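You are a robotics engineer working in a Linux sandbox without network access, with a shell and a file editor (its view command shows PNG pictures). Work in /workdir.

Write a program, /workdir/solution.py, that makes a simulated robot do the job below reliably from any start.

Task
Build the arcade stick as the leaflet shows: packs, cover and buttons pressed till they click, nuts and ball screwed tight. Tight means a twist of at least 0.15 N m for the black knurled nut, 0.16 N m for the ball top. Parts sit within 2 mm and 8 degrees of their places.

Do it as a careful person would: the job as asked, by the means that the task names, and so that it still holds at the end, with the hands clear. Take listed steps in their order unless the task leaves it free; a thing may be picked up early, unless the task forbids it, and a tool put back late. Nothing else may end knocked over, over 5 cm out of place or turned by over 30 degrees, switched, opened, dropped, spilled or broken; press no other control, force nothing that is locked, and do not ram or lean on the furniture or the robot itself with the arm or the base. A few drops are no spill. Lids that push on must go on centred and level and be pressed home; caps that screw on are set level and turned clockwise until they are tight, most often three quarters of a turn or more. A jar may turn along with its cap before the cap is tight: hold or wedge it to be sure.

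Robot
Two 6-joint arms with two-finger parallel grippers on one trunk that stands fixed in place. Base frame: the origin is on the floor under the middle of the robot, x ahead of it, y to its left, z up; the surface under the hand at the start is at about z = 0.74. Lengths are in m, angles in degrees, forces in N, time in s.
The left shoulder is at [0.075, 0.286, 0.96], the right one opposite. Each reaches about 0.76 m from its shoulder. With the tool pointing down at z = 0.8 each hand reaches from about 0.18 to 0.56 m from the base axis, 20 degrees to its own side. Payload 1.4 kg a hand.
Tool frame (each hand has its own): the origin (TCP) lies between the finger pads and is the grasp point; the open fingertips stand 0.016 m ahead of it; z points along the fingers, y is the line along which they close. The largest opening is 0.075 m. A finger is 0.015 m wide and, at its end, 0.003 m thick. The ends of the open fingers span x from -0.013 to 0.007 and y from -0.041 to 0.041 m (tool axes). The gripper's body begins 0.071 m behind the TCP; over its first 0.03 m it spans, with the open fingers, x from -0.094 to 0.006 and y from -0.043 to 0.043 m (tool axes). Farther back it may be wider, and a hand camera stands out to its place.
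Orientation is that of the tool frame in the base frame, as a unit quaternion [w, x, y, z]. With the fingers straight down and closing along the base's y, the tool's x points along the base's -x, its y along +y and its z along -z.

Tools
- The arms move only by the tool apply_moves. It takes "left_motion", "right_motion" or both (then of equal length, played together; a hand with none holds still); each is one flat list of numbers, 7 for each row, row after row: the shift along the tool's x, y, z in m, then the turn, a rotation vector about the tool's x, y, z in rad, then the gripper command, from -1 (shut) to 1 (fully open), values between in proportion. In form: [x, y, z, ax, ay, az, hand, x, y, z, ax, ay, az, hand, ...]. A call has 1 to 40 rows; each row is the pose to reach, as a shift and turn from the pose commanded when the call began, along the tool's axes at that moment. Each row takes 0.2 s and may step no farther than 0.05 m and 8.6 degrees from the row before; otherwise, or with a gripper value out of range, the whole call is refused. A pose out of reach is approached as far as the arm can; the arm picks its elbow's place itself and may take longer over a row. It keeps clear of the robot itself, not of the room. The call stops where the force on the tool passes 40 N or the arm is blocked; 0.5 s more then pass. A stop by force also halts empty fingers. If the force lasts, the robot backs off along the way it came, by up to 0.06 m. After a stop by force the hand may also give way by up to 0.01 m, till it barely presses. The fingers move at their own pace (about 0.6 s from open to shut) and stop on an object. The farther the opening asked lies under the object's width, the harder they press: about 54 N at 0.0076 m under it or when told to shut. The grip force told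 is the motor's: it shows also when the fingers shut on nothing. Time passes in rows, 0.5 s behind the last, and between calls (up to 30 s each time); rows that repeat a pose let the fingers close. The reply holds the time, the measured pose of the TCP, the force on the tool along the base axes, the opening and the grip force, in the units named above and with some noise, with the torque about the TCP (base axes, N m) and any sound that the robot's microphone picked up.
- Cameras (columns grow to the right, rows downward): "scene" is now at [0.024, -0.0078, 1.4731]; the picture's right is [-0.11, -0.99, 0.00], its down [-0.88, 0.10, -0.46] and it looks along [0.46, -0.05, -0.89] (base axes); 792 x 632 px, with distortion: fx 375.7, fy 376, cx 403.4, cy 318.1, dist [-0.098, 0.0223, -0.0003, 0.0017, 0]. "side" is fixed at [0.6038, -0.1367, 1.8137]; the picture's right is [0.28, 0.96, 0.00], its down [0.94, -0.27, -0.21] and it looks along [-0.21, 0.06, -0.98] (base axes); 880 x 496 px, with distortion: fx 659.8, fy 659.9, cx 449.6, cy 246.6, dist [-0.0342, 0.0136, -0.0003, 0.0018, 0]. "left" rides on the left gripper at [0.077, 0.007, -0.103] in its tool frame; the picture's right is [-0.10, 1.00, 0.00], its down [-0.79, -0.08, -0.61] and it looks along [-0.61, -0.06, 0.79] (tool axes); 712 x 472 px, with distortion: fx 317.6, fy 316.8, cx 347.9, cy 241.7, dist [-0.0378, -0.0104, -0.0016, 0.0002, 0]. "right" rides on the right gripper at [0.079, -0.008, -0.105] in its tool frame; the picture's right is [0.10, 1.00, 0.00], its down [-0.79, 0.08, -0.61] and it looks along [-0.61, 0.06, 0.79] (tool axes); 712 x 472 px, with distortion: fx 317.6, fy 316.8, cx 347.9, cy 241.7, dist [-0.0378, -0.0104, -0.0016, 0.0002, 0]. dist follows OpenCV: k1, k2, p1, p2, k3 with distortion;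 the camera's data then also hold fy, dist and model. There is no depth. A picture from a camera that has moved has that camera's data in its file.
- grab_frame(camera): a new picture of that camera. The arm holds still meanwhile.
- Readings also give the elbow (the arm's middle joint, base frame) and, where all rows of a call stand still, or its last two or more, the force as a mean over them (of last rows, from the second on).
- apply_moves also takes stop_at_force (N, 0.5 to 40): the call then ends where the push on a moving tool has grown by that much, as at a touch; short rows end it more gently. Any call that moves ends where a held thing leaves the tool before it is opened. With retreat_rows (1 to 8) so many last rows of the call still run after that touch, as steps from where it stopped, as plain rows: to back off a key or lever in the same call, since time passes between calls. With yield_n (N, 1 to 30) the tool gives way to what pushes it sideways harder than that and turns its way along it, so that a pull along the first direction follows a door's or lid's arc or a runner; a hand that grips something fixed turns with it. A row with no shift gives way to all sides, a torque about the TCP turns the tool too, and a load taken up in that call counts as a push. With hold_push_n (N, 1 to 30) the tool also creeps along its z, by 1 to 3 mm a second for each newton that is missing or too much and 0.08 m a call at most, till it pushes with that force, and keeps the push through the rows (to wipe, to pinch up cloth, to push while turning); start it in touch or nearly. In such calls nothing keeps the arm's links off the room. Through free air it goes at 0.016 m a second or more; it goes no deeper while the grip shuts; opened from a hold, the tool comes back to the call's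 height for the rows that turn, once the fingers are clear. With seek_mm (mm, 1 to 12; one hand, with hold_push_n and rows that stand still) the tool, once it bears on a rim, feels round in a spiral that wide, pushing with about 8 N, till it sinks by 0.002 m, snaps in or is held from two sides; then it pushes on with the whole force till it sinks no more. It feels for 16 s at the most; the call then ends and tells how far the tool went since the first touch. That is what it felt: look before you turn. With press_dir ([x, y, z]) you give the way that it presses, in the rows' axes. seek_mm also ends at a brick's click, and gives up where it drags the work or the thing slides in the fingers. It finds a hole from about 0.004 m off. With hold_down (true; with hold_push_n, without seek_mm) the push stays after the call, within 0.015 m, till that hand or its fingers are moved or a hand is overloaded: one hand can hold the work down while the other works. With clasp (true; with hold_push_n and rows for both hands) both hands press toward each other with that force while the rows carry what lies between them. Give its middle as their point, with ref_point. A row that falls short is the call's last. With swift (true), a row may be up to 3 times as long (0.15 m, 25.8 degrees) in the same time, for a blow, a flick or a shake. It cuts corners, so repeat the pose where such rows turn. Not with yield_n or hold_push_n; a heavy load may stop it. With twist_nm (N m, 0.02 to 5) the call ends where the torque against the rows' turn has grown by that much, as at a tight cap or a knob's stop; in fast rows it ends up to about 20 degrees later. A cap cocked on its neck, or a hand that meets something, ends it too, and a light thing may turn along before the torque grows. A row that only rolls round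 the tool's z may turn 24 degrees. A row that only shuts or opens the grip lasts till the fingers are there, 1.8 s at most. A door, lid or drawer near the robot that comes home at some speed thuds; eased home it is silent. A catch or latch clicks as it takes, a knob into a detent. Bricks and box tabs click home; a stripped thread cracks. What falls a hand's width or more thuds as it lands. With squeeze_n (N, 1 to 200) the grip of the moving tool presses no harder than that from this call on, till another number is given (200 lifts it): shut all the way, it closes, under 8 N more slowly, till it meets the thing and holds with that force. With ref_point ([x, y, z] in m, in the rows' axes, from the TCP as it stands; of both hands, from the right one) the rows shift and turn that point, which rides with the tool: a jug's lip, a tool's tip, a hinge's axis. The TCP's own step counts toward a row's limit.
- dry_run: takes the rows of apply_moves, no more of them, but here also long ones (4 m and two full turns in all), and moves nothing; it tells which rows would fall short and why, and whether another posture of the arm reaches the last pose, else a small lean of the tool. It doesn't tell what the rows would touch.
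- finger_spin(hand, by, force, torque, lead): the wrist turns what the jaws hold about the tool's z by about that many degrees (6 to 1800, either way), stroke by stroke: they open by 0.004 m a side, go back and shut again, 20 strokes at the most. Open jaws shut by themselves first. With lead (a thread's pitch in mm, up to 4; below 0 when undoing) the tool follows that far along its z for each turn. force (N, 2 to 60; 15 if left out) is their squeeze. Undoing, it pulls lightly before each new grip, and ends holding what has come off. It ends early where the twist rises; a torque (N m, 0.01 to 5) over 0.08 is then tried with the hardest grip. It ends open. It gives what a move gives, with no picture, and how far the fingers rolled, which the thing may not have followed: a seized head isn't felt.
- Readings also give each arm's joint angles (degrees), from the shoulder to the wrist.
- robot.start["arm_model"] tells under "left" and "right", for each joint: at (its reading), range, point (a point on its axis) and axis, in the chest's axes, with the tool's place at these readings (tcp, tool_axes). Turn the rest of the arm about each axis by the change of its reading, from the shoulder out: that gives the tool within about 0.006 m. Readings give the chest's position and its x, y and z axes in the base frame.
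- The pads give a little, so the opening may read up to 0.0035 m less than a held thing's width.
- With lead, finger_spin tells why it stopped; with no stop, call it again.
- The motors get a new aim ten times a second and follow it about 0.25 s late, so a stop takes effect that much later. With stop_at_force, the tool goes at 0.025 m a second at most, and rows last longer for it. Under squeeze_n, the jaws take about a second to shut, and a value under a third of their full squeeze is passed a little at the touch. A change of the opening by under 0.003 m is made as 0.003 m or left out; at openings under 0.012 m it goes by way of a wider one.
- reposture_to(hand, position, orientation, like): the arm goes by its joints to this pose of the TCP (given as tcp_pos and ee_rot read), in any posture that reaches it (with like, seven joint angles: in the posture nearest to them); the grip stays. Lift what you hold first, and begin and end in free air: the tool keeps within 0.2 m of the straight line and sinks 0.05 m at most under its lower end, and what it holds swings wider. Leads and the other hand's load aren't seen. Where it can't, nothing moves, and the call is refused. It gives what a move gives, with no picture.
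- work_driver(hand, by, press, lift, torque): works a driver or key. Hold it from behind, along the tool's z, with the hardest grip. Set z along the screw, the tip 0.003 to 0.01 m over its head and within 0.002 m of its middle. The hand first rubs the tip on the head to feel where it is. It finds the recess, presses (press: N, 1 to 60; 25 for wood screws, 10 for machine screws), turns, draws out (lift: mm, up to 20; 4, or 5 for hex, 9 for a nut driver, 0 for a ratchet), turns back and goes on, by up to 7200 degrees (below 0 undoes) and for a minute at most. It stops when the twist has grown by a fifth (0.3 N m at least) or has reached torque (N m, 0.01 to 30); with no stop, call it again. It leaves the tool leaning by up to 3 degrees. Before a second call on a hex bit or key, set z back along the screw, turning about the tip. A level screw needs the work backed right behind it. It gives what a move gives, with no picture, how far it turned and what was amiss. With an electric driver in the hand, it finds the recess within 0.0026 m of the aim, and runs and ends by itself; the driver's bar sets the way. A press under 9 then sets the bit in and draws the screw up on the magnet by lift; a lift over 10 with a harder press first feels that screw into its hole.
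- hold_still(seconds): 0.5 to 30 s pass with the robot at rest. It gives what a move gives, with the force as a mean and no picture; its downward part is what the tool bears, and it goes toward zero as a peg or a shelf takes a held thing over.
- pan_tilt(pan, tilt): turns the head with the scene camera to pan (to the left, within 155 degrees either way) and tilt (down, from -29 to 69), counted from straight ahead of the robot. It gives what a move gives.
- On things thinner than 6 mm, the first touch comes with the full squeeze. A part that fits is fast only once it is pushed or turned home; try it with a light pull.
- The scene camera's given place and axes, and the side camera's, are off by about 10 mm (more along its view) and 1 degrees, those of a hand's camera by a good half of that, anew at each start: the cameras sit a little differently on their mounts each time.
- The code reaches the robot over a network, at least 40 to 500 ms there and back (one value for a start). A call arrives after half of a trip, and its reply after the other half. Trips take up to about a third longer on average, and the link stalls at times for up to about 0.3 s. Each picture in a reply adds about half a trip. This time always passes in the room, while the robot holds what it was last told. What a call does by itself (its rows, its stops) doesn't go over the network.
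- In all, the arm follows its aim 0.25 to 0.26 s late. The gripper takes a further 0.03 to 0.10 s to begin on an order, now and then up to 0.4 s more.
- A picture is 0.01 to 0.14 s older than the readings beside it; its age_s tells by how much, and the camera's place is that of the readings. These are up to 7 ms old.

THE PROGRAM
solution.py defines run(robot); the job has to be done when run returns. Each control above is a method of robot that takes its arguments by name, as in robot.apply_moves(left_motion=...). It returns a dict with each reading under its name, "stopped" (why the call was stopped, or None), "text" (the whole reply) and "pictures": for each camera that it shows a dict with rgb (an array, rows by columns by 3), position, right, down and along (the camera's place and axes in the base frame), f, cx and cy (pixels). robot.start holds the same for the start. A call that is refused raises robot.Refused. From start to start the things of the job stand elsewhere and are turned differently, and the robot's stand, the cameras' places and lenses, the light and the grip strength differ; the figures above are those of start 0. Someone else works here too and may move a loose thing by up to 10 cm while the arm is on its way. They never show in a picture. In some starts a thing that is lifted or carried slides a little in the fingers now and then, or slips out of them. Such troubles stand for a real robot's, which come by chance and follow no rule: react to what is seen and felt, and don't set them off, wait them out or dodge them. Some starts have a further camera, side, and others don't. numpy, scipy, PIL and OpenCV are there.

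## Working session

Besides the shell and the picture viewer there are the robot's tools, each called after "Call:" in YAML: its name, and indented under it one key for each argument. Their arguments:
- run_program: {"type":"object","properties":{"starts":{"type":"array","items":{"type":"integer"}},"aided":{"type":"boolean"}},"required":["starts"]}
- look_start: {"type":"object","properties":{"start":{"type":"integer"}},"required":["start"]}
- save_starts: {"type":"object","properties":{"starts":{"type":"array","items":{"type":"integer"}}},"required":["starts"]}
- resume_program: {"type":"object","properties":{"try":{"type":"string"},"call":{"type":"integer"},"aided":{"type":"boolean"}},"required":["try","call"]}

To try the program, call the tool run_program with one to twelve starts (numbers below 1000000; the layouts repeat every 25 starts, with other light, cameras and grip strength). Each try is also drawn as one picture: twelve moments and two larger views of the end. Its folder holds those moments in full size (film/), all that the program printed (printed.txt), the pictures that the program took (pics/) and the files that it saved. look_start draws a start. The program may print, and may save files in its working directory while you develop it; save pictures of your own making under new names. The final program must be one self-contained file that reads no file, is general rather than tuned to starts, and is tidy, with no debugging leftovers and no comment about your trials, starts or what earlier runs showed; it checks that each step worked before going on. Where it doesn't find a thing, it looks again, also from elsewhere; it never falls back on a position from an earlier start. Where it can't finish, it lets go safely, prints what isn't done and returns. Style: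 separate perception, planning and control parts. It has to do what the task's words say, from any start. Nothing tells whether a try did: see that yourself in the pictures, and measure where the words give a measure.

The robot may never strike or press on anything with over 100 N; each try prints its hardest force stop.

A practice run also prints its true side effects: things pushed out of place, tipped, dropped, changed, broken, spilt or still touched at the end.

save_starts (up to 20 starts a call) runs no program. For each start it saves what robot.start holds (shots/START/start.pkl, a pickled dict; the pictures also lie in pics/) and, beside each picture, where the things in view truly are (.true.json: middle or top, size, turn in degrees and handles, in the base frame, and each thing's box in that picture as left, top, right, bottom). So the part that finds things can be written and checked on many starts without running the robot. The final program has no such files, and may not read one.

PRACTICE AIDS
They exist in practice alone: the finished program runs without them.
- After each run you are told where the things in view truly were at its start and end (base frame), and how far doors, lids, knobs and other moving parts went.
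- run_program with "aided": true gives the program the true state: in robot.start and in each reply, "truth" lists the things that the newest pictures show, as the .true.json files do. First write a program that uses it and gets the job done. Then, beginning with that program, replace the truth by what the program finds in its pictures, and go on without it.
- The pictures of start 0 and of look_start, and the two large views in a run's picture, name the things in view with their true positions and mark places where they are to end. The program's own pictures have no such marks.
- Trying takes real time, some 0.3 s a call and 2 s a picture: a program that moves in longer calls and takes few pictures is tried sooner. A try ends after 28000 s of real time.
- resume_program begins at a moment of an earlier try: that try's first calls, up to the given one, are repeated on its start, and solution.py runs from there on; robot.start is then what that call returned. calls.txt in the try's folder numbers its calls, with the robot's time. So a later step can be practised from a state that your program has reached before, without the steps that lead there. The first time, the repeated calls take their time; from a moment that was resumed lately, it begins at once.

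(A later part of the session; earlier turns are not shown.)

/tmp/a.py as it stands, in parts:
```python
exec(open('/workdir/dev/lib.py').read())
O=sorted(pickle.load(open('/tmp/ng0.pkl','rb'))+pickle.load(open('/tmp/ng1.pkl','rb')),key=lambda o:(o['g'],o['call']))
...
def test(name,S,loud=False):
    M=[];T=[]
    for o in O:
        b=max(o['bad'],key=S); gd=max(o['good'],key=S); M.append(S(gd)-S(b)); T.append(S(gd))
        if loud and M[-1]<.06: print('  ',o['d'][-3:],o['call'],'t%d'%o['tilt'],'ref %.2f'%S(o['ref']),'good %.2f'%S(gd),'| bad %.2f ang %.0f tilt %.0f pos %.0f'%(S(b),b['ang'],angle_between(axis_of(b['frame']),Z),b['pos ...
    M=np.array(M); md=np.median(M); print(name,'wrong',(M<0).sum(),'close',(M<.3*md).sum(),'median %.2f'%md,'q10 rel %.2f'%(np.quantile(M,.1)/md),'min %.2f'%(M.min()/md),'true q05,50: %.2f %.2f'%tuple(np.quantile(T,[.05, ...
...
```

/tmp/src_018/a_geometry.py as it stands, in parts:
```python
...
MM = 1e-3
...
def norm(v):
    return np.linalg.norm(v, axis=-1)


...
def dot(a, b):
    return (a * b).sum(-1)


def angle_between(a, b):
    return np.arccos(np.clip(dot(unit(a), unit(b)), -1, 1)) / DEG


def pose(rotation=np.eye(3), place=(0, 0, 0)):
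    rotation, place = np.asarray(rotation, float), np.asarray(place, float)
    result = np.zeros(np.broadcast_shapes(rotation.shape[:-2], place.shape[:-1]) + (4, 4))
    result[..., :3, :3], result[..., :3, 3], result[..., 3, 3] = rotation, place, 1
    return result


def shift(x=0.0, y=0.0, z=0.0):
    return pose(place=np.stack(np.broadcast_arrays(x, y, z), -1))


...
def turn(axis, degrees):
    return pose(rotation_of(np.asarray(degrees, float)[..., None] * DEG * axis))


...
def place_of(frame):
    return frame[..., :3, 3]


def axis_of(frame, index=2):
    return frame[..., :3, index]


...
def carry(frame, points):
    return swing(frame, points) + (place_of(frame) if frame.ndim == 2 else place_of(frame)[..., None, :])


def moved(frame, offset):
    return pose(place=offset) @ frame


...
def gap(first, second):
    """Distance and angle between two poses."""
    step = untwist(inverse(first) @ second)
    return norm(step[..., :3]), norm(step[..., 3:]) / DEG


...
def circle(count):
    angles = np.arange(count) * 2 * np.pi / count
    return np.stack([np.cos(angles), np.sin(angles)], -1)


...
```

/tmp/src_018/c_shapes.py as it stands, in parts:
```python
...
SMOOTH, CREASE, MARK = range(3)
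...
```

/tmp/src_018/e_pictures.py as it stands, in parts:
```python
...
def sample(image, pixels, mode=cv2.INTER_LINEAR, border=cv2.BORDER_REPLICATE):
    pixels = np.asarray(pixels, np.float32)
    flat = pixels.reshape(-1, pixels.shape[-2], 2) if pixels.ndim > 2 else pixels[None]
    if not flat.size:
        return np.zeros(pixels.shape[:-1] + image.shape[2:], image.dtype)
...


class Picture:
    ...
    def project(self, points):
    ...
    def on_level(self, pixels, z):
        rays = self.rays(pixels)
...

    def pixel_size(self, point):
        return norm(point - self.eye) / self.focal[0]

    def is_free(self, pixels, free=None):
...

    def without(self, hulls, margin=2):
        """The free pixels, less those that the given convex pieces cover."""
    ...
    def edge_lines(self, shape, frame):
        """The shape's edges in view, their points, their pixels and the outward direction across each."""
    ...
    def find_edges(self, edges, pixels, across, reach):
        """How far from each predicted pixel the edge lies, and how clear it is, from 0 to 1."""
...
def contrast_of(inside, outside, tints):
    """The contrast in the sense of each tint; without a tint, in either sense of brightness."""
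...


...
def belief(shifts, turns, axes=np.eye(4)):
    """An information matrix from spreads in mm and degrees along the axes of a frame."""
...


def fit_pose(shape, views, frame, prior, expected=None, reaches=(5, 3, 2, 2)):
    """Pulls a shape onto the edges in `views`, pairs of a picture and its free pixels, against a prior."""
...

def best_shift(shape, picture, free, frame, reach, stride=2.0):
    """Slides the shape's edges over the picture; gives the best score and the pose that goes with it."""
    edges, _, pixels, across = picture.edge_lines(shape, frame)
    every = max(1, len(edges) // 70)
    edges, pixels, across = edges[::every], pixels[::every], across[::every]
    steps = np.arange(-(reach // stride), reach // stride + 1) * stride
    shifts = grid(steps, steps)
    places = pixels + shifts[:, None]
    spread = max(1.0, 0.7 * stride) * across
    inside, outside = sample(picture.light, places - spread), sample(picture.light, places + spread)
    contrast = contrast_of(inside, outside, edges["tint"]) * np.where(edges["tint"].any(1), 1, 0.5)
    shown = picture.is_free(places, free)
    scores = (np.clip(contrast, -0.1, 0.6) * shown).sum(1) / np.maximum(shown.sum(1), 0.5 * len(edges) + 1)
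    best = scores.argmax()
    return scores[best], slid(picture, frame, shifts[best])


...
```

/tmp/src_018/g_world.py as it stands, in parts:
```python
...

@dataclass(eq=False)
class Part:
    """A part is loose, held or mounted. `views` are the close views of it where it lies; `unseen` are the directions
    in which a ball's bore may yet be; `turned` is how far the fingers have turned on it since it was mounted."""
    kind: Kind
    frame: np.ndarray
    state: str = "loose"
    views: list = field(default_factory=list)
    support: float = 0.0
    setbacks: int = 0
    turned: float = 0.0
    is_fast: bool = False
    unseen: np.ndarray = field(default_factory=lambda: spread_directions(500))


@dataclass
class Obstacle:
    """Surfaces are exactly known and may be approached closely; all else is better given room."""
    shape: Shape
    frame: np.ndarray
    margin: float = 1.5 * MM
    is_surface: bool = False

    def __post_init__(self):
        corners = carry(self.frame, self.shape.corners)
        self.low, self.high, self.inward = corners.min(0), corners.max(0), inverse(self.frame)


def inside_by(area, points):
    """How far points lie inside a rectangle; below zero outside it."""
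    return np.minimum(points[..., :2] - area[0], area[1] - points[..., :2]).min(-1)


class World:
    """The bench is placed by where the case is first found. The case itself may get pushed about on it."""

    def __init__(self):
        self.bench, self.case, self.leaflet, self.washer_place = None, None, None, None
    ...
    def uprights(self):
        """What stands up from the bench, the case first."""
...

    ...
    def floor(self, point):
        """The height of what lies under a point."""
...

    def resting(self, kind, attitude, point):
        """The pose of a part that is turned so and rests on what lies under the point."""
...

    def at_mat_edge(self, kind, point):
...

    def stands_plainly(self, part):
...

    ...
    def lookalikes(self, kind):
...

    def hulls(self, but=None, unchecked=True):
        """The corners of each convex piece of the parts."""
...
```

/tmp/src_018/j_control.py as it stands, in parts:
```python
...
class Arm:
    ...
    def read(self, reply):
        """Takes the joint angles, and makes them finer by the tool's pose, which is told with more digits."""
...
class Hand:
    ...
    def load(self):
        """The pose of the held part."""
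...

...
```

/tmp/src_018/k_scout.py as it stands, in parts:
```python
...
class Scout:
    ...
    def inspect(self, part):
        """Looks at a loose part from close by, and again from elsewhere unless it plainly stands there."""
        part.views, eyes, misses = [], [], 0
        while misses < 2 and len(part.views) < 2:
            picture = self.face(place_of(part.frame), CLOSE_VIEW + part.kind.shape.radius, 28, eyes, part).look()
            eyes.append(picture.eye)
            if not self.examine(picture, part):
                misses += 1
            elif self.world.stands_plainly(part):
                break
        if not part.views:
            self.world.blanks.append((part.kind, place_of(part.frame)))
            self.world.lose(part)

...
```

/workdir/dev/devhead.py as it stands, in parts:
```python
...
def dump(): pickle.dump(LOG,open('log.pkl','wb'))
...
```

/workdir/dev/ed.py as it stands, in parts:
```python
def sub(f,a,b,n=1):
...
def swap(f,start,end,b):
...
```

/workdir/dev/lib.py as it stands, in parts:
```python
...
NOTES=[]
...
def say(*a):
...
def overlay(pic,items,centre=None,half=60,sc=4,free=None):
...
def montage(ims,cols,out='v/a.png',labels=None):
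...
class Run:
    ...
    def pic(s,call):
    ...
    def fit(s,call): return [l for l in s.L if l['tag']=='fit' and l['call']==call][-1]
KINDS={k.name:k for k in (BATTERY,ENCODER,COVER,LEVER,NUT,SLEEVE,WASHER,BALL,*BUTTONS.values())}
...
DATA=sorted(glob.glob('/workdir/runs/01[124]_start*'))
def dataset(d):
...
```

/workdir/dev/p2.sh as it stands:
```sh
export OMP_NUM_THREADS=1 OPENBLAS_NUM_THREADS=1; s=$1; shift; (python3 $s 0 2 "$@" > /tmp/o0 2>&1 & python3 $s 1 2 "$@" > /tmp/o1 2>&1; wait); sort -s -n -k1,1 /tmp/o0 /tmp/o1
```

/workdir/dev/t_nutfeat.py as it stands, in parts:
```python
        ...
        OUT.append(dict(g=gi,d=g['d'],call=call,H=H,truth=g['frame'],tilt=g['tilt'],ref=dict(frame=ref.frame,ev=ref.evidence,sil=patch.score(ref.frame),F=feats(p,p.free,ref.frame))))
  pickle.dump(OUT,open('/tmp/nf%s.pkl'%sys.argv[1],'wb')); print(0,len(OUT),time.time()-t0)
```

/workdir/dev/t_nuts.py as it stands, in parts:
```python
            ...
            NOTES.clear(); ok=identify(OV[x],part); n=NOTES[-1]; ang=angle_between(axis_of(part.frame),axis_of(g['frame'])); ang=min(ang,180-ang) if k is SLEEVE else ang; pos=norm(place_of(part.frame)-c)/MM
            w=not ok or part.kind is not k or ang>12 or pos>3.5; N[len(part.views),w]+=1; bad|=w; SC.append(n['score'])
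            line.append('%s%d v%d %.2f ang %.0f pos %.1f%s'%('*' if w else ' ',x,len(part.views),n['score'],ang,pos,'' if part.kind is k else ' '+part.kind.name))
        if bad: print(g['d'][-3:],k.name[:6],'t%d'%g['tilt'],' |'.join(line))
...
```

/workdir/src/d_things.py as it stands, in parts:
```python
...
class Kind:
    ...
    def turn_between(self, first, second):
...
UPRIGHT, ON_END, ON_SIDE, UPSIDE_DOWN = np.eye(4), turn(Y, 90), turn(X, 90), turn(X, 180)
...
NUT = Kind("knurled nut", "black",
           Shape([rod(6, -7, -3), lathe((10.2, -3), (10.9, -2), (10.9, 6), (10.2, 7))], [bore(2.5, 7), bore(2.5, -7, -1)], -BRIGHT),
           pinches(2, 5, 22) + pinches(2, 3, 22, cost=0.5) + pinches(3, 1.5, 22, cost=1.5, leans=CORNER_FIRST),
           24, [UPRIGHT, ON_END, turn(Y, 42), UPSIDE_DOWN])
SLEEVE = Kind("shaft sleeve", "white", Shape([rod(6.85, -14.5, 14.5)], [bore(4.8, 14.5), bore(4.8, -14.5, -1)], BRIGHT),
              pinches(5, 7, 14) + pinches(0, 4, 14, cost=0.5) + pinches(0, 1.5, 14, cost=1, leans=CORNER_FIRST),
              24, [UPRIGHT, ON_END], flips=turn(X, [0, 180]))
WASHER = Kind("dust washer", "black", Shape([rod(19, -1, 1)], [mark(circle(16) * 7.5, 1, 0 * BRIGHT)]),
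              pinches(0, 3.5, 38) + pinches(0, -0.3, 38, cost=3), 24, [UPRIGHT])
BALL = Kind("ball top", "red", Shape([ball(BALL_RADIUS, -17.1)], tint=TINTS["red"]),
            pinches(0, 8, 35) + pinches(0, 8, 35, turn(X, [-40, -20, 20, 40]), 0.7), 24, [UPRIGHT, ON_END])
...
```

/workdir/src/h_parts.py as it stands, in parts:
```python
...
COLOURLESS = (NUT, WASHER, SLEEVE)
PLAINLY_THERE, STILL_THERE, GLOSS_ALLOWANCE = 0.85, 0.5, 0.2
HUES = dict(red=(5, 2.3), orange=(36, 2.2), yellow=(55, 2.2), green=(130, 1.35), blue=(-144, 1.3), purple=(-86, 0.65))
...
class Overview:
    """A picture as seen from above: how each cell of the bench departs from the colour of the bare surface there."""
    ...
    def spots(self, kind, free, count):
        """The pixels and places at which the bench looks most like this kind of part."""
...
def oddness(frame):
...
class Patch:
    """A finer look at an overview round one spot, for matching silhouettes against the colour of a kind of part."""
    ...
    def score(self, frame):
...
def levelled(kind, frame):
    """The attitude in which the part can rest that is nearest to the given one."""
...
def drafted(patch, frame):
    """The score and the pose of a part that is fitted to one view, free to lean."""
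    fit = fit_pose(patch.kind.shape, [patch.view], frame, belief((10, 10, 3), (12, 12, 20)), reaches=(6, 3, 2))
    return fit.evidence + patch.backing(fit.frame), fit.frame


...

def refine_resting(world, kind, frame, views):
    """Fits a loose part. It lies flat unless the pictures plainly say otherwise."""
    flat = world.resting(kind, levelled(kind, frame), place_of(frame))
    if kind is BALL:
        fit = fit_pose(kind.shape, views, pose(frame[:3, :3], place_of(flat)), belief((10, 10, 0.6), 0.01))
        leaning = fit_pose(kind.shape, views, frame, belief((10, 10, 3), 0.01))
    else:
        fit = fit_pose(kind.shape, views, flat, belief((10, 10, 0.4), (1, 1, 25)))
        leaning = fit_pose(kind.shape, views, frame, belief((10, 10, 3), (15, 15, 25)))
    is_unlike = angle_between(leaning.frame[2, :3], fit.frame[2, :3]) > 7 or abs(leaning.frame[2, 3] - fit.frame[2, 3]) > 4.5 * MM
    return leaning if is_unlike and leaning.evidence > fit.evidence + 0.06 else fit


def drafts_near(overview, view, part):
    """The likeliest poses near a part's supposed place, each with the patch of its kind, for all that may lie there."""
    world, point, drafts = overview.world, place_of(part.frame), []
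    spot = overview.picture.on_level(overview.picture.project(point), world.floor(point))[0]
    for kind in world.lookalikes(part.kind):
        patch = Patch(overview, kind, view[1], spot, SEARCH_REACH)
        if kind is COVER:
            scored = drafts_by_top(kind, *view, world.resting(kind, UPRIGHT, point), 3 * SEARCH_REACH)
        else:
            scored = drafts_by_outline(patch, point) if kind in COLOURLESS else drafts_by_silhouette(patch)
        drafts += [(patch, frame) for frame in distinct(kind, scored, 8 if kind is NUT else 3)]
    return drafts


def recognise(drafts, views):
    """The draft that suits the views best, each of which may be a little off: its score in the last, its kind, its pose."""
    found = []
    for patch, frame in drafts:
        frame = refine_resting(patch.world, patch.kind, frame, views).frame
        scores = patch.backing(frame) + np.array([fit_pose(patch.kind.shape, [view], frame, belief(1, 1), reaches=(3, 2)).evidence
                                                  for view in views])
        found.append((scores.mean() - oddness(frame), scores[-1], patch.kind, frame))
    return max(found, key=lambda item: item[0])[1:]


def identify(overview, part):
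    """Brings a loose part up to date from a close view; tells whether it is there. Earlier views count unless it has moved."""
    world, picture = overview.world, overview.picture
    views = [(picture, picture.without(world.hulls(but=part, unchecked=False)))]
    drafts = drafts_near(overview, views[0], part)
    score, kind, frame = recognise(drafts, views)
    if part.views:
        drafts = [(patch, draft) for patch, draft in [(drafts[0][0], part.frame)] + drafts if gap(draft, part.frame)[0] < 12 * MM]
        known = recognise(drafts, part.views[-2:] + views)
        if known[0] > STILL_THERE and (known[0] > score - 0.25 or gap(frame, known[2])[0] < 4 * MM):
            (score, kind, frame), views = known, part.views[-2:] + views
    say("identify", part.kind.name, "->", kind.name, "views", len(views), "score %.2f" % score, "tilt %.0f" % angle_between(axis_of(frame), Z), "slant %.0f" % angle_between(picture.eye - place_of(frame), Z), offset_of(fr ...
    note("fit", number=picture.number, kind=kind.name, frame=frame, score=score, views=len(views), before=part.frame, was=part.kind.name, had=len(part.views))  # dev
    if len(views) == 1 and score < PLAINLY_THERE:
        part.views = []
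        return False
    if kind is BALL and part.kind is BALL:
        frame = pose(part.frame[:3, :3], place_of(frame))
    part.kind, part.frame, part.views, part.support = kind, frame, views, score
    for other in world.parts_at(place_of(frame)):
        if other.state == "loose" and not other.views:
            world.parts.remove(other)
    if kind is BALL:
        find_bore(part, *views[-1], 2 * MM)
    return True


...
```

```bash
cd /workdir; cat > /tmp/f.py <<'E'
exec(open('/workdir/dev/lib.py').read())
O=pickle.load(open('/tmp/nf%s.pkl'%sys.argv[1],'rb')); O=[o for o in O if (o['d'][-3:],o['call'])!=('333',22)]; RUN={}
for o in O:
    r=RUN.get(o['d']) or Run(o['d']); RUN={o['d']:r}; p=r.pic(o['call']); grey=p.light.mean(-1); o['H']=[h for h in o['H'] if h['F']]
    GR=np.dstack([cv2.Sobel(grey,cv2.CV_32F,1,0),cv2.Sobel(grey,cv2.CV_32F,0,1)])
    for h in o['H']+[o['ref']]:
        h['ang']=angle_between(axis_of(h['frame']),axis_of(o['truth'])); h['pos']=norm(place_of(h['frame'])-place_of(o['truth']))/MM
        e,_,px,ac=p.edge_lines(NUT.shape,h['frame']); outer=(e['sort']==MARK)&(e['piece']>=0); d=norm(px[:,None]-px[outer]).min(1)
        k=p.is_free(px); e,px,ac=e[k],px[k],ac[k]; off,cl=p.find_edges(e,px,ac,2); at=px+off[:,None]*ac; g=sample(GR,at)
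        h.update(off=off,cl=cl,cs=dot(g,ac)**2/(dot(g,g)+1e-12),d=d[k],outer=outer[k],bore=e['piece']<0,tint=e['tint'].any(1),prof=sample(grey,at[:,None]+np.array([-3,-1,1,3])[:,None]*ac[:,None])); del h['F']
pickle.dump(O,open('/tmp/ng%s.pkl'%sys.argv[1],'wb'))
E
bash dev/p2.sh /tmp/f.py
cat > /tmp/b.py <<'E'
__name__='x'; exec(open('/tmp/a.py').read())
def V(h,near=2.8,floor=.004,half=.07,pw=0,wi=.2,wo=.4,wb=1,sig=.7,hi=.07):
    L=np.log(h['prof']+floor); c=np.maximum(abs(L[:,2]-L[:,1])-.035,0)*(h['cl']>0); c=c/(c+np.where(h['outer'],half,hi))
    a=c*np.exp(-.5*(h['off']/sig)**2)*h['cs']**pw; w=np.where(h['bore'],wb,1)*(h['outer']|(h['d']>near))
    return .4+((a-np.where(h['outer'],wo,wi))*w).sum()/(h['outer'].sum()+5)
if __name__=='x':
  test('ev',lambda h:h['ev'])
  for near in(0,2,2.8,4): test('near %.1f'%near,lambda h:V(h,near))
  for floor in(.004,.015):
    for half in(.07,.25):
      for pw in(0,3): test('floor %.3f half %.2f pw %d'%(floor,half,pw),lambda h:V(h,2.8,floor,half,pw))
  for wi in(.05,.12,.3): test('wi %.2f'%wi,lambda h:V(h,2.8,.004,.25,3,wi))
  test('wb',lambda h:V(h,2.8,.004,.25,3,wb=2))
  test('+sil',lambda h:V(h,2.8,.004,.25,3)+.5*max(h['sil'],0),True)
E
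python3 /tmp/b.py
```

```text
ev wrong 5 close 12 median 0.21 q10 rel 0.13 min -0.78 true q05,50: 0.64 0.99
near 0.0 wrong 6 close 13 median 0.22 q10 rel 0.16 min -1.31 true q05,50: 0.64 1.00
near 2.0 wrong 5 close 9 median 0.22 q10 rel 0.27 min -0.70 true q05,50: 0.62 0.91
near 2.8 wrong 5 close 8 median 0.22 q10 rel 0.31 min -0.64 true q05,50: 0.61 0.91
near 4.0 wrong 5 close 10 median 0.20 q10 rel 0.27 min -0.50 true q05,50: 0.60 0.89
floor 0.004 half 0.07 pw 0 wrong 5 close 8 median 0.22 q10 rel 0.31 min -0.64 true q05,50: 0.61 0.91
floor 0.004 half 0.07 pw 3 wrong 2 close 8 median 0.23 q10 rel 0.33 min -0.44 true q05,50: 0.47 0.82
floor 0.004 half 0.25 pw 0 wrong 5 close 8 median 0.20 q10 rel 0.30 min -0.85 true q05,50: 0.50 0.81
floor 0.004 half 0.25 pw 3 wrong 3 close 9 median 0.23 q10 rel 0.25 min -0.46 true q05,50: 0.41 0.73
floor 0.015 half 0.07 pw 0 wrong 6 close 12 median 0.21 q10 rel 0.11 min -0.75 true q05,50: 0.50 0.79
floor 0.015 half 0.07 pw 3 wrong 5 close 12 median 0.21 q10 rel 0.16 min -0.70 true q05,50: 0.41 0.72
floor 0.015 half 0.25 pw 0 wrong 6 close 13 median 0.20 q10 rel 0.12 min -0.81 true q05,50: 0.39 0.67
floor 0.015 half 0.25 pw 3 wrong 4 close 13 median 0.20 q10 rel 0.14 min -0.76 true q05,50: 0.34 0.61
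wi 0.05 wrong 6 close 10 median 0.17 q10 rel 0.23 min -1.43 true q05,50: 0.47 0.83
wi 0.12 wrong 4 close 8 median 0.21 q10 rel 0.30 min -0.56 true q05,50: 0.45 0.78
wi 0.30 wrong 4 close 10 median 0.24 q10 rel 0.20 min -0.72 true q05,50: 0.35 0.67
wb wrong 3 close 11 median 0.32 q10 rel 0.18 min -0.25 true q05,50: 0.38 0.80
   334 24 t90 ref 0.75 good 0.79 | bad 0.73 ang 176 tilt 89 pos 4
   334 26 t90 ref 0.70 good 0.69 | bad 0.80 ang 173 tilt 86 pos 4
   344 20 t43 ref 0.65 good 0.66 | bad 0.64 ang 31 tilt 13 pos 3
   344 32 t43 ref 0.61 good 0.61 | bad 0.58 ang 132 tilt 91 pos 4
   349 22 t90 ref 0.74 good 0.72 | bad 0.70 ang 83 tilt 172 pos 6
   359 89 t90 ref 0.96 good 1.01 | bad 0.95 ang 172 tilt 85 pos 3
   359 108 t90 ref 0.66 good 0.68 | bad 0.76 ang 176 tilt 88 pos 4
   359 175 t90 ref 0.71 good 0.73 | bad 0.73 ang 170 tilt 84 pos 2
   360 141 t43 ref 0.26 good 0.29 | bad 0.28 ang 43 tilt 84 pos 2
   360 171 t43 ref 0.40 good 0.37 | bad 0.34 ang 67 tilt 30 pos 2
+sil wrong 2 close 10 median 0.24 q10 rel 0.20 min -0.42 true q05,50: 0.59 0.95
```

```bash
cd /workdir; cat > /tmp/e.py <<'E'
exec(open('dev/ed.py').read())
sub('e_pictures.py','''def best_shift(''','''def scrutiny(shape, picture, free, frame):
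    """Evidence that is strict enough to rank rival poses: an edge must run the right way, and none counts twice."""
    edges, _, pixels, across = picture.edge_lines(shape, frame)
    outer = (edges["sort"] == MARK) & (edges["piece"] >= 0)
    counted = picture.is_free(pixels, free) & (outer | (norm(pixels[:, None] - pixels[outer]) > 2.8).all(1))
    offsets, clear = picture.find_edges(edges, pixels, across, 2)
    found = pixels + offsets[:, None] * across
    square, askew = (contrast_of(sample(picture.light, found - way), sample(picture.light, found + way), edges["tint"]) ** 2
                     for way in (across, across[:, ::-1] * [1, -1]))
    agreement = clear * np.exp(-0.5 * (offsets / 0.7) ** 2) * (square / (square + askew + 1e-9)) ** 3
    return 0.4 + (agreement - np.where(outer, 0.4, 0.2))[counted].sum() / (outer[counted].sum() + 5)


def best_shift(''')
sub('h_parts.py','''    return fit.evidence + patch.backing(fit.frame), fit.frame''','''    return scrutiny(patch.kind.shape, *patch.view, fit.frame) + patch.backing(fit.frame), fit.frame''')
swap('h_parts.py','def refine_resting','def drafts_near','''def ways_to_rest(world, kind, frame, views):
    """A part fitted as lying flat and, where that differs, as leaning on something; each with how unlikely that is."""
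    flat = world.resting(kind, frame if kind is BALL else levelled(kind, frame), place_of(frame))
    turns = (0.01, 0.01) if kind is BALL else ((1, 1, 25), (15, 15, 25))
    flat = fit_pose(kind.shape, views, flat, belief((10, 10, 0.5), turns[0])).frame
    leaning = fit_pose(kind.shape, views, frame, belief((10, 10, 3), turns[1])).frame
    yield flat, oddness(flat)
    if angle_between(leaning[2, :3], flat[2, :3]) > 7 or abs(leaning[2, 3] - flat[2, 3]) > 4.5 * MM:
        yield leaning, oddness(flat) + (0.03 if world.at_mat_edge(kind, place_of(leaning)) else 0.12)


''')
swap('h_parts.py','def recognise','def identify','''def recognise(drafts, views):
    """The draft that suits the views best, each of which may be a little off: its score in the last, its kind, its pose."""
    found = []
    for patch, draft in drafts:
        for frame, handicap in ways_to_rest(patch.world, patch.kind, draft, views):
            fits = [fit_pose(patch.kind.shape, [view], frame, belief(1, 1), reaches=(3, 2)) for view in views]
            rank = np.mean([scrutiny(patch.kind.shape, *view, fit.frame) for view, fit in zip(views, fits)]) - handicap
            backing = patch.backing(fits[-1].frame)
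            found.append((rank + backing / len(views), fits[-1].evidence + backing, patch.kind, frame))
    return max(found, key=lambda item: item[0])[1:]


''')
E
python3 /tmp/e.py; bash dev/p2.sh dev/t_nuts.py
```

```text
334 knurle t90  24 v1 1.11 ang 5 pos 1.4 |*26 v2 1.10 ang 175 pos 4.3
334 knurle t90 *26 v1 1.24 ang 95 pos 4.0 |*24 v2 1.11 ang 175 pos 4.3
337 shaft  t90 *24 v1 1.30 ang 7 pos 6.5 | 22 v2 1.24 ang 1 pos 1.7
343 shaft  t90 *22 v1 1.18 ang 2 pos 3.8 |*24 v2 0.91 ang 4 pos 4.3 |*34 v3 1.00 ang 4 pos 4.2
343 shaft  t90  34 v1 1.00 ang 4 pos 2.9 |*24 v2 0.91 ang 4 pos 4.1 |*22 v3 1.20 ang 5 pos 4.0
359 knurle t90  89 v1 1.37 ang 7 pos 0.8 | 106 v2 1.43 ang 3 pos 1.2 |*108 v1 1.41 ang 177 pos 4.1
359 knurle t90 *108 v1 1.42 ang 177 pos 4.1 | 167 v2 1.57 ang 5 pos 1.9 | 175 v3 1.14 ang 4 pos 1.7
359 knurle t90  175 v1 1.16 ang 4 pos 1.9 | 167 v2 1.57 ang 2 pos 1.6 |*108 v1 1.41 ang 177 pos 4.1
360 knurle t43 *138 v0 0.85 ang 43 pos 5.1 |*141 v0 0.75 ang 43 pos 5.1 | 144 v1 1.28 ang 3 pos 0.8
360 knurle t43  167 v1 1.04 ang 5 pos 1.2 |*171 v2 0.74 ang 31 pos 3.9
360 knurle t43  171 v1 0.90 ang 2 pos 0.6 |*167 v2 0.95 ang 32 pos 4.7 | 147 v1 0.96 ang 4 pos 0.2
999 [((1, np.False_), 33), ((1, np.True_), 5), ((2, np.False_), 30), ((2, np.True_), 2), ((3, np.False_), 8), ((3, np.True_), 2)] [0.79 0.86 0.88 0.91 0.91 0.92 0.93 0.98] 179s
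999 [((0, True), 2), ((1, np.False_), 37), ((1, np.True_), 1), ((2, np.False_), 30), ((2, np.True_), 4), ((3, np.False_), 14)] [0.74 0.75 0.83 0.85 0.89 0.9  0.92 0.93] 198s
```

```bash
cd /workdir; cat > /tmp/a.py <<'E'
exec(open('/workdir/dev/lib.py').read())
G=pickle.load(open('dev/nuts.pkl','rb')); ims=[]; labs=[]
for g in G:
    if g['kind']!='knurled nut' or g['tilt']<80: continue
    r=dataset(g['d']); c=place_of(g['frame'])
    for call in g['calls']:
        p=r.pic(call); pa=Patch(Overview(r.W,p),NUT,p.free,p.on_level(p.project(c),r.W.floor(c))[0],10*MM); out=[]
        for f in (g['frame'],g['frame']@shift(z=4*MM)@turn(X,180)):
            f=fit_pose(NUT.shape,[(p,p.free)],f,belief(2,5),reaches=(4,3,2,2)).frame; out+=[scrutiny(NUT.shape,p,p.free,f),pa.score(f)]
            half=int(.018/p.pixel_size(c)); ims.append(overlay(p,[(NUT.shape,f)],c,half,120/half)); labs.append('%s %d %.2f'%(g['d'][-3:],call,out[-2]))
        print(g['d'][-3:],call,np.array(out),'view-axis %.0f'%angle_between(p.eye-c,axis_of(g['frame'])))
montage(ims,6,labels=labs)
E
python3 /tmp/a.py
```

```text
334 24 [0.49 0.68 0.45 0.69] view-axis 90
334 26 [0.56 0.43 0.59 0.43] view-axis 136
349 22 [0.52 0.61 0.36 0.47] view-axis 95
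349 28 [0.66 0.79 0.52 0.56] view-axis 84
349 30 [0.68 0.29 0.34 0.08] view-axis 108
359 89 [0.77 0.54 0.71 0.53] view-axis 128
359 106 [0.72 0.7  0.36 0.61] view-axis 115
359 108 [0.52 0.46 0.53 0.57] view-axis 85
359 167 [0.85 0.68 0.54 0.66] view-axis 122
359 175 [0.61 0.38 0.54 0.36] view-axis 123
```

View /workdir/v/a.png

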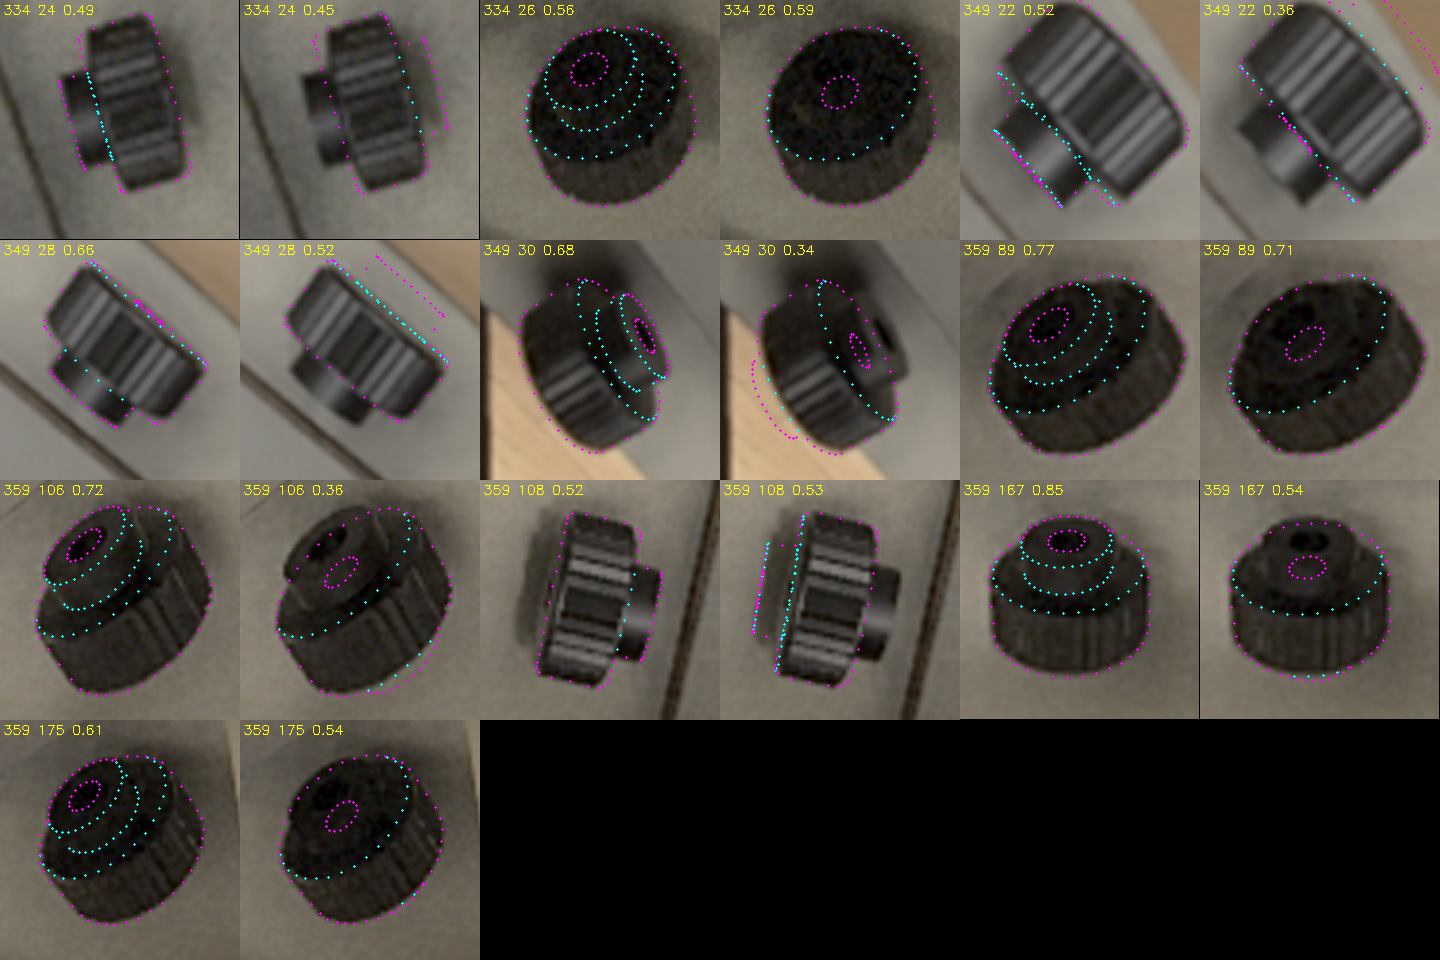

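```bash
cd /workdir; cat > /tmp/e.py <<'E'
exec(open('dev/ed.py').read())
swap('h_parts.py','def recognise','    say("identify"','''@dataclass
class Verdict:
    """How plainly the last view shows a part, and the other poses that suit the views nearly as well."""
    score: float
    kind: Kind
    frame: np.ndarray
    rivals: list


def recognise(drafts, views):
    """Chooses the draft that suits the views best. Each view may be a little off."""
    found = []
    for patch, draft in drafts:
        for frame, handicap in ways_to_rest(patch.world, patch.kind, draft, views):
            fits = [fit_pose(patch.kind.shape, [view], frame, belief(1, 1), reaches=(3, 2)) for view in views]
            rank = np.mean([scrutiny(patch.kind.shape, *view, fit.frame) for view, fit in zip(views, fits)]) - handicap
            backing = patch.backing(fits[-1].frame)
            found.append((rank + backing / len(views), fits[-1].evidence + backing, patch.kind, frame))
    best, score, kind, frame = max(found, key=lambda item: item[0])
    rivals = [other for rank, _, other_kind, other in found if rank > best - CLOSE_CALL
              and (other_kind is not kind or kind is not BALL and kind.turn_between(frame, other) > 25)]
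    return Verdict(score, kind, frame, rivals)


def identify(overview, part):
    """Brings a loose part up to date from a close view; tells whether it is there. Earlier views count unless it has moved."""
    world, picture = overview.world, overview.picture
    views = [(picture, picture.without(world.hulls(but=part, unchecked=False)))]
    drafts = drafts_near(overview, views[0], part)
    verdict = recognise(drafts, views)
    if part.views:
        drafts += [(drafts[0][0], frame) for frame in [part.frame] + part.rivals]
        known = recognise([draft for draft in drafts if gap(draft[1], part.frame)[0] < 12 * MM], part.views[-3:] + views)
        if known.score > STILL_THERE and (known.score > verdict.score - 0.4 or gap(verdict.frame, known.frame)[0] < 5 * MM):
            verdict, views = known, part.views[-3:] + views
    score, kind, frame = verdict.score, verdict.kind, verdict.frame
''')
sub('h_parts.py','part.kind, part.frame, part.views, part.support = kind, frame, views, score','part.kind, part.frame, part.views, part.rivals = kind, frame, views, verdict.rivals')
sub('h_parts.py','''    if len(views) == 1 and score < PLAINLY_THERE:
        part.views = []''','''    part.support = score
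    if len(views) == 1 and score < PLAINLY_THERE:
        part.views = []''')
sub('h_parts.py','PLAINLY_THERE, STILL_THERE, GLOSS_ALLOWANCE = 0.85, 0.5, 0.2','PLAINLY_THERE, STILL_THERE, GLOSS_ALLOWANCE, CLOSE_CALL = 0.85, 0.5, 0.2, 0.08')
sub('h_parts.py','"views", len(views), "score','"views", len(views), "rivals", len(verdict.rivals), "score')
sub('g_world.py','''    views: list = field(default_factory=list)
''','''    views: list = field(default_factory=list)
    rivals: list = field(default_factory=list)
''')
sub('g_world.py','''`views` are the close views of it where it lies; `unseen` are the directions
    in which a ball's bore may yet be; `turned` is how far the fingers have turned on it since it was mounted."""''','''`views` are the close views of it where it lies, and `rivals` other poses that
    they allow; `unseen` are the directions in which a ball's bore may yet be; `turned` is how far it has been screwed."""''')
sub('k_scout.py','while misses < 2 and len(part.views) < 2:','while misses < 2 and len(eyes) < 5:')
sub('k_scout.py','elif self.world.stands_plainly(part):','elif not part.rivals and (len(part.views) > 1 or self.world.stands_plainly(part)):')
E
python3 /tmp/e.py
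sed -i "s/line.append('%s%d v%d/line.append('%s%d r%d v%d/; s/x,len(part.views),n\['score'\]/x,len(part.rivals),len(part.views),n['score']/; s/N\[len(part.views),w\]/N[len(part.views),bool(w),bool(part.rivals)]/" dev/t_nuts.py
cat > dev/t_ghost.py <<'E'
exec(open('/workdir/dev/lib.py').read())
rng=np.random.default_rng(int(sys.argv[1])); OUT=[]; t0=time.time(); ims=[]
for d in DATA[int(sys.argv[1])::int(sys.argv[2])][:12]:
    r=dataset(d); W=r.W; L=[l for l in r.looks if l['call']<60 and place_of(l['camera'])[2]<.96]
    for l in [L[i] for i in rng.choice(len(L),3)] if L else []:
        p=r.pic(l['call']); ov=Overview(W,p)
        for k in (NUT,SLEEVE):
            for spot in ov.spots(k,p.free,6):
                near=min(r.truth,key=lambda t:norm((t[1]-spot)[:2]))
                if norm(spot-p.eye)>.25 or any(t[0] in W.lookalikes(k) and norm((t[1]-spot)[:2])<.05 for t in r.truth): continue
                part=Part(k,W.resting(k,UPRIGHT,spot)); W.parts=[part]; NOTES.clear(); identify(ov,part); n=NOTES[-1]
                near=min(r.truth,key=lambda t:norm((t[1]-place_of(n['frame']))[:2])); dd=norm((near[1]-place_of(n['frame']))[:2])/MM
                print(int(n['score']*100),d[-3:],l['call'],k.name,'>',n['kind'],'tilt %.0f'%angle_between(axis_of(n['frame']),Z),near[0].name,'%.0f'%dd); break
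E
bash dev/p2.sh dev/t_ghost.py | tail -40;  bash dev/p2.sh dev/t_nuts.py
```

```text
77 333 22 knurled nut > knurled nut tilt 90 bay cover 58
78 336 32 shaft sleeve > shaft sleeve tilt 90 knurled nut 88
78 346 20 shaft sleeve > shaft sleeve tilt 90 lever unit 48
79 342 49 shaft sleeve > shaft sleeve tilt 77 yellow button 57
79 344 49 shaft sleeve > shaft sleeve tilt 80 white button 44
79 344 49 shaft sleeve > shaft sleeve tilt 80 white button 44
80 334 45 knurled nut > knurled nut tilt 90 white button 17
80 335 22 shaft sleeve > shaft sleeve tilt 90 encoder 12
80 335 22 shaft sleeve > shaft sleeve tilt 90 encoder 12
81 344 20 shaft sleeve > shaft sleeve tilt 90 lever unit 37
81 348 24 shaft sleeve > shaft sleeve tilt 90 encoder 19
81 329 20 shaft sleeve > shaft sleeve tilt 90 knurled nut 39
82 328 20 knurled nut > knurled nut tilt 83 bay cover 23
82 340 51 knurled nut > knurled nut tilt 42 yellow button 57
82 343 26 shaft sleeve > shaft sleeve tilt 90 encoder 12
83 328 28 shaft sleeve > shaft sleeve tilt 90 knurled nut 84
83 342 41 knurled nut > knurled nut tilt 25 yellow button 10
83 346 22 knurled nut > knurled nut tilt 90 shaft sleeve 50
83 345 24 shaft sleeve > shaft sleeve tilt 90 encoder 15
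84 333 22 shaft sleeve > shaft sleeve tilt 90 encoder 20
85 342 26 knurled nut > knurled nut tilt 42 shaft sleeve 7
86 328 26 knurled nut > knurled nut tilt 42 shaft sleeve 46
86 336 34 knurled nut > dust washer tilt 32 knurled nut 79
87 332 49 knurled nut > knurled nut tilt 90 white button 22
87 340 51 shaft sleeve > white button tilt 85 blue button 29
88 331 26 knurled nut > knurled nut tilt 42 lever unit 35
89 325 32 shaft sleeve > shaft sleeve tilt 38 ball top 31
89 347 28 shaft sleeve > shaft sleeve tilt 101 encoder 12
91 338 28 shaft sleeve > shaft sleeve tilt 109 battery pack 11
94 339 14 knurled nut > knurled nut tilt 104 knurled nut 91
95 340 41 knurled nut > knurled nut tilt 42 lever unit 174
96 335 22 knurled nut > knurled nut tilt 91 bay cover 57
96 335 22 knurled nut > knurled nut tilt 91 bay cover 57
97 330 20 shaft sleeve > shaft sleeve tilt 90 lever unit 38
97 348 24 knurled nut > knurled nut tilt 60 bay cover 57
101 348 26 shaft sleeve > shaft sleeve tilt 98 encoder 18
103 328 26 shaft sleeve > shaft sleeve tilt 90 lever unit 27
103 331 26 shaft sleeve > shaft sleeve tilt 96 encoder 15
119 349 24 knurled nut > knurled nut tilt 73 bay cover 57
139 339 51 shaft sleeve > shaft sleeve tilt 89 blue button 139
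334 knurle t90  24 r1 v1 1.11 ang 5 pos 1.4 |*26 r0 v2 1.10 ang 175 pos 4.3
334 knurle t90 *26 r1 v1 1.24 ang 95 pos 4.0 |*24 r2 v2 1.11 ang 175 pos 4.3
337 shaft  t90 *24 r0 v1 1.30 ang 7 pos 6.5 | 22 r0 v2 1.24 ang 1 pos 1.7
343 shaft  t90 *22 r0 v1 1.18 ang 2 pos 3.8 |*24 r0 v2 0.91 ang 4 pos 4.3 |*34 r0 v3 1.00 ang 4 pos 4.2
343 shaft  t90  34 r0 v1 1.00 ang 4 pos 2.9 |*24 r0 v2 0.91 ang 4 pos 4.1 |*22 r0 v3 1.20 ang 5 pos 4.0
359 knurle t90 *108 r0 v1 1.42 ang 177 pos 4.1 | 167 r0 v2 1.57 ang 5 pos 1.9 | 175 r0 v3 1.14 ang 4 pos 1.7
359 knurle t90  175 r2 v1 1.16 ang 4 pos 1.9 | 167 r0 v2 1.57 ang 2 pos 1.6 |*108 r0 v1 1.41 ang 177 pos 4.1
360 knurle t43 *138 r0 v0 0.85 ang 43 pos 5.1 |*141 r0 v0 0.75 ang 43 pos 5.1 | 144 r0 v1 1.28 ang 3 pos 0.8
360 knurle t43  167 r0 v1 1.04 ang 5 pos 1.2 |*171 r4 v2 0.74 ang 31 pos 3.9
360 knurle t43  171 r7 v1 0.90 ang 2 pos 0.6 |*167 r3 v2 0.95 ang 32 pos 4.7 | 147 r0 v3 0.90 ang 2 pos 0.8
999 [((1, False, False), 28), ((1, False, True), 5), ((1, True, False), 4), ((2, False, False), 30), ((2, True, False), 2), ((3, False, False), 9), ((3, True, False), 2)] [0.79 0.86 0.88 0.91 0.91 0.92 0.93 0.98] 154s
999 [((0, True, False), 2), ((1, False, False), 33), ((1, False, True), 3), ((1, True, True), 1), ((2, False, False), 30), ((2, True, False), 1), ((2, True, True), 3), ((3, False, False), 15)] [0.74 0.75 0.83 0.85 0.89 0.9  0.9  0.92] 180s
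```

```bash
cd /workdir; cat > dev/t_ghost.py <<'E'
exec(open('/workdir/dev/lib.py').read())
rng=np.random.default_rng(int(sys.argv[1])); OUT=[]; t0=time.time(); ims=[]
def probe(r,p,ov,k,at,real):
    W=r.W; part=Part(k,W.resting(k,UPRIGHT,at)); W.parts=[part]; NOTES.clear(); identify(ov,part); n=NOTES[-1]; kk=KINDS[n['kind']]; c=place_of(n['frame'])
    near=min(r.truth,key=lambda t:norm((t[1]-c)[:2])); dd=norm((near[1]-c)[:2])/MM; fit=fit_pose(kk.shape,[(p,p.free)],n['frame'],belief(1,1),reaches=(3,2))
    sil=Patch(ov,kk,p.free,p.on_level(p.project(c),W.floor(c))[0],5*MM).score(fit.frame); half=int(.03/p.pixel_size(c))
    OUT.append(dict(s=r.d[-3:],call=p.call,k=k.name,kind=kk.name,real=real,near=near[0].name,dd=dd,ev=fit.evidence,sc=scrutiny(kk.shape,p,p.free,fit.frame),sil=sil,tilt=angle_between(axis_of(fit.frame),Z),im=overlay(p,[(kk.shape,fit.frame)],c,half,80/half)))
for d in DATA[int(sys.argv[1])::int(sys.argv[2])][:12]:
    r=dataset(d); W=r.W; L=[l for l in r.looks if l['call']<60 and place_of(l['camera'])[2]<.96]
    for l in [L[i] for i in rng.permutation(len(L))[:3]]:
        p=r.pic(l['call']); ov=Overview(W,p)
        for k in (NUT,SLEEVE):
            for spot in ov.spots(k,p.free,6):
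                if norm(spot-p.eye)>.25 or any(t[0] in W.lookalikes(k) and norm((t[1]-spot)[:2])<.05 for t in r.truth): continue
                probe(r,p,ov,k,spot,False); break
    for k,c,t in r.truth:
        if k not in(NUT,SLEEVE,WASHER): continue
        n=0
        for l in r.looks:
            e=place_of(l['camera'])
            if l['call']>60 or norm(e-c)>.225 or angle_between(e-c,Z)>45 or n>=(2 if t['tilt']>3 or k is SLEEVE else 1): continue
            p=r.pic(l['call']); up=[carry(o.frame,q.corners) for o in W.uprights() for q in o.shape.pieces]
            if p.is_free(p.project(c+.017*np.c_[circle(8),np.zeros(8)]),p.without(up,0)).mean()>.8: probe(r,p,Overview(W,p),k,c+np.r_[rng.normal(0,.003,2),0],True); n+=1
pickle.dump(OUT,open('/tmp/gh%s.pkl'%sys.argv[1],'wb')); print(len(OUT),time.time()-t0)
E
bash dev/p2.sh dev/t_ghost.py
cat > /tmp/a.py <<'E'
exec(open('/workdir/dev/lib.py').read())
O=pickle.load(open('/tmp/gh0.pkl','rb'))+pickle.load(open('/tmp/gh1.pkl','rb')); ims=[];labs=[]
for k in(NUT,WASHER,SLEEVE):
  for nm,S in(('ev',lambda o:o['ev']+.5*max(o['sil'],0)),('sc',lambda o:o['sc']),('sc+.25',lambda o:o['sc']+.25*max(o['sil'],0)),('sc+.5',lambda o:o['sc']+.5*max(o['sil'],0))):
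    T=sorted([o for o in O if o['k']==k.name and o['real']],key=S); F=sorted([o for o in O if o['k']==k.name and not o['real']],key=S)[::-1]
    print(k.name,nm,len(T),np.array([S(o) for o in T[:9]]),'|',len(F),np.array([S(o) for o in F[:12]]))
    if nm=='sc+.25':
        for o in T[:9]+F[:9]: ims.append(o['im']); labs.append('%s%s %d %.2f %.1f'%('T' if o['real'] else 'F',o['s'],o['call'],o['sc'],o['sil']))
montage(ims,9,labels=labs)
E
python3 /tmp/a.py
```

```text
107 195.34050583839417
112 202.38163375854492
knurled nut ev 38 [0.82 0.92 0.97 1.01 1.03 1.04 1.08 1.08 1.08] | 60 [1.15 1.08 1.   0.94 0.83 0.83 0.81 0.77 0.68 0.68 0.66 0.66]
knurled nut sc 38 [0.47 0.52 0.54 0.59 0.59 0.6  0.6  0.6  0.66] | 60 [0.69 0.55 0.49 0.46 0.43 0.42 0.4  0.4  0.4  0.39 0.38 0.38]
knurled nut sc+.25 38 [0.64 0.67 0.68 0.7  0.7  0.72 0.73 0.79 0.86] | 60 [0.79 0.58 0.57 0.56 0.52 0.49 0.48 0.47 0.45 0.45 0.44 0.42]
knurled nut sc+.5 38 [0.74 0.81 0.81 0.83 0.85 0.86 0.87 0.88 0.91] | 60 [0.9  0.7  0.63 0.6  0.58 0.58 0.57 0.56 0.55 0.53 0.51 0.5 ]
dust washer ev 23 [0.39 0.48 0.6  0.66 0.69 0.71 0.8  0.81 0.82] | 0 []
dust washer sc 23 [0.31 0.43 0.54 0.54 0.55 0.55 0.57 0.59 0.66] | 0 []
dust washer sc+.25 23 [0.36 0.43 0.56 0.57 0.57 0.59 0.6  0.61 0.73] | 0 []
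dust washer sc+.5 23 [0.42 0.43 0.57 0.58 0.59 0.6  0.64 0.67 0.73] | 0 []
shaft sleeve ev 31 [0.42 0.44 0.47 0.72 0.76 0.8  0.83 0.88 0.88] | 67 [0.97 0.93 0.91 0.88 0.8  0.8  0.76 0.75 0.72 0.69 0.69 0.68]
shaft sleeve sc 31 [0.2  0.21 0.27 0.45 0.51 0.54 0.55 0.57 0.6 ] | 67 [0.72 0.58 0.53 0.49 0.49 0.48 0.47 0.46 0.46 0.43 0.42 0.42]
shaft sleeve sc+.25 31 [0.28 0.29 0.3  0.55 0.6  0.61 0.67 0.69 0.71] | 67 [0.78 0.67 0.62 0.58 0.55 0.54 0.53 0.52 0.51 0.51 0.5  0.49]
shaft sleeve sc+.5 31 [0.34 0.34 0.37 0.65 0.65 0.66 0.71 0.75 0.77] | 67 [0.84 0.8  0.74 0.68 0.67 0.62 0.61 0.61 0.58 0.57 0.56 0.56]
```

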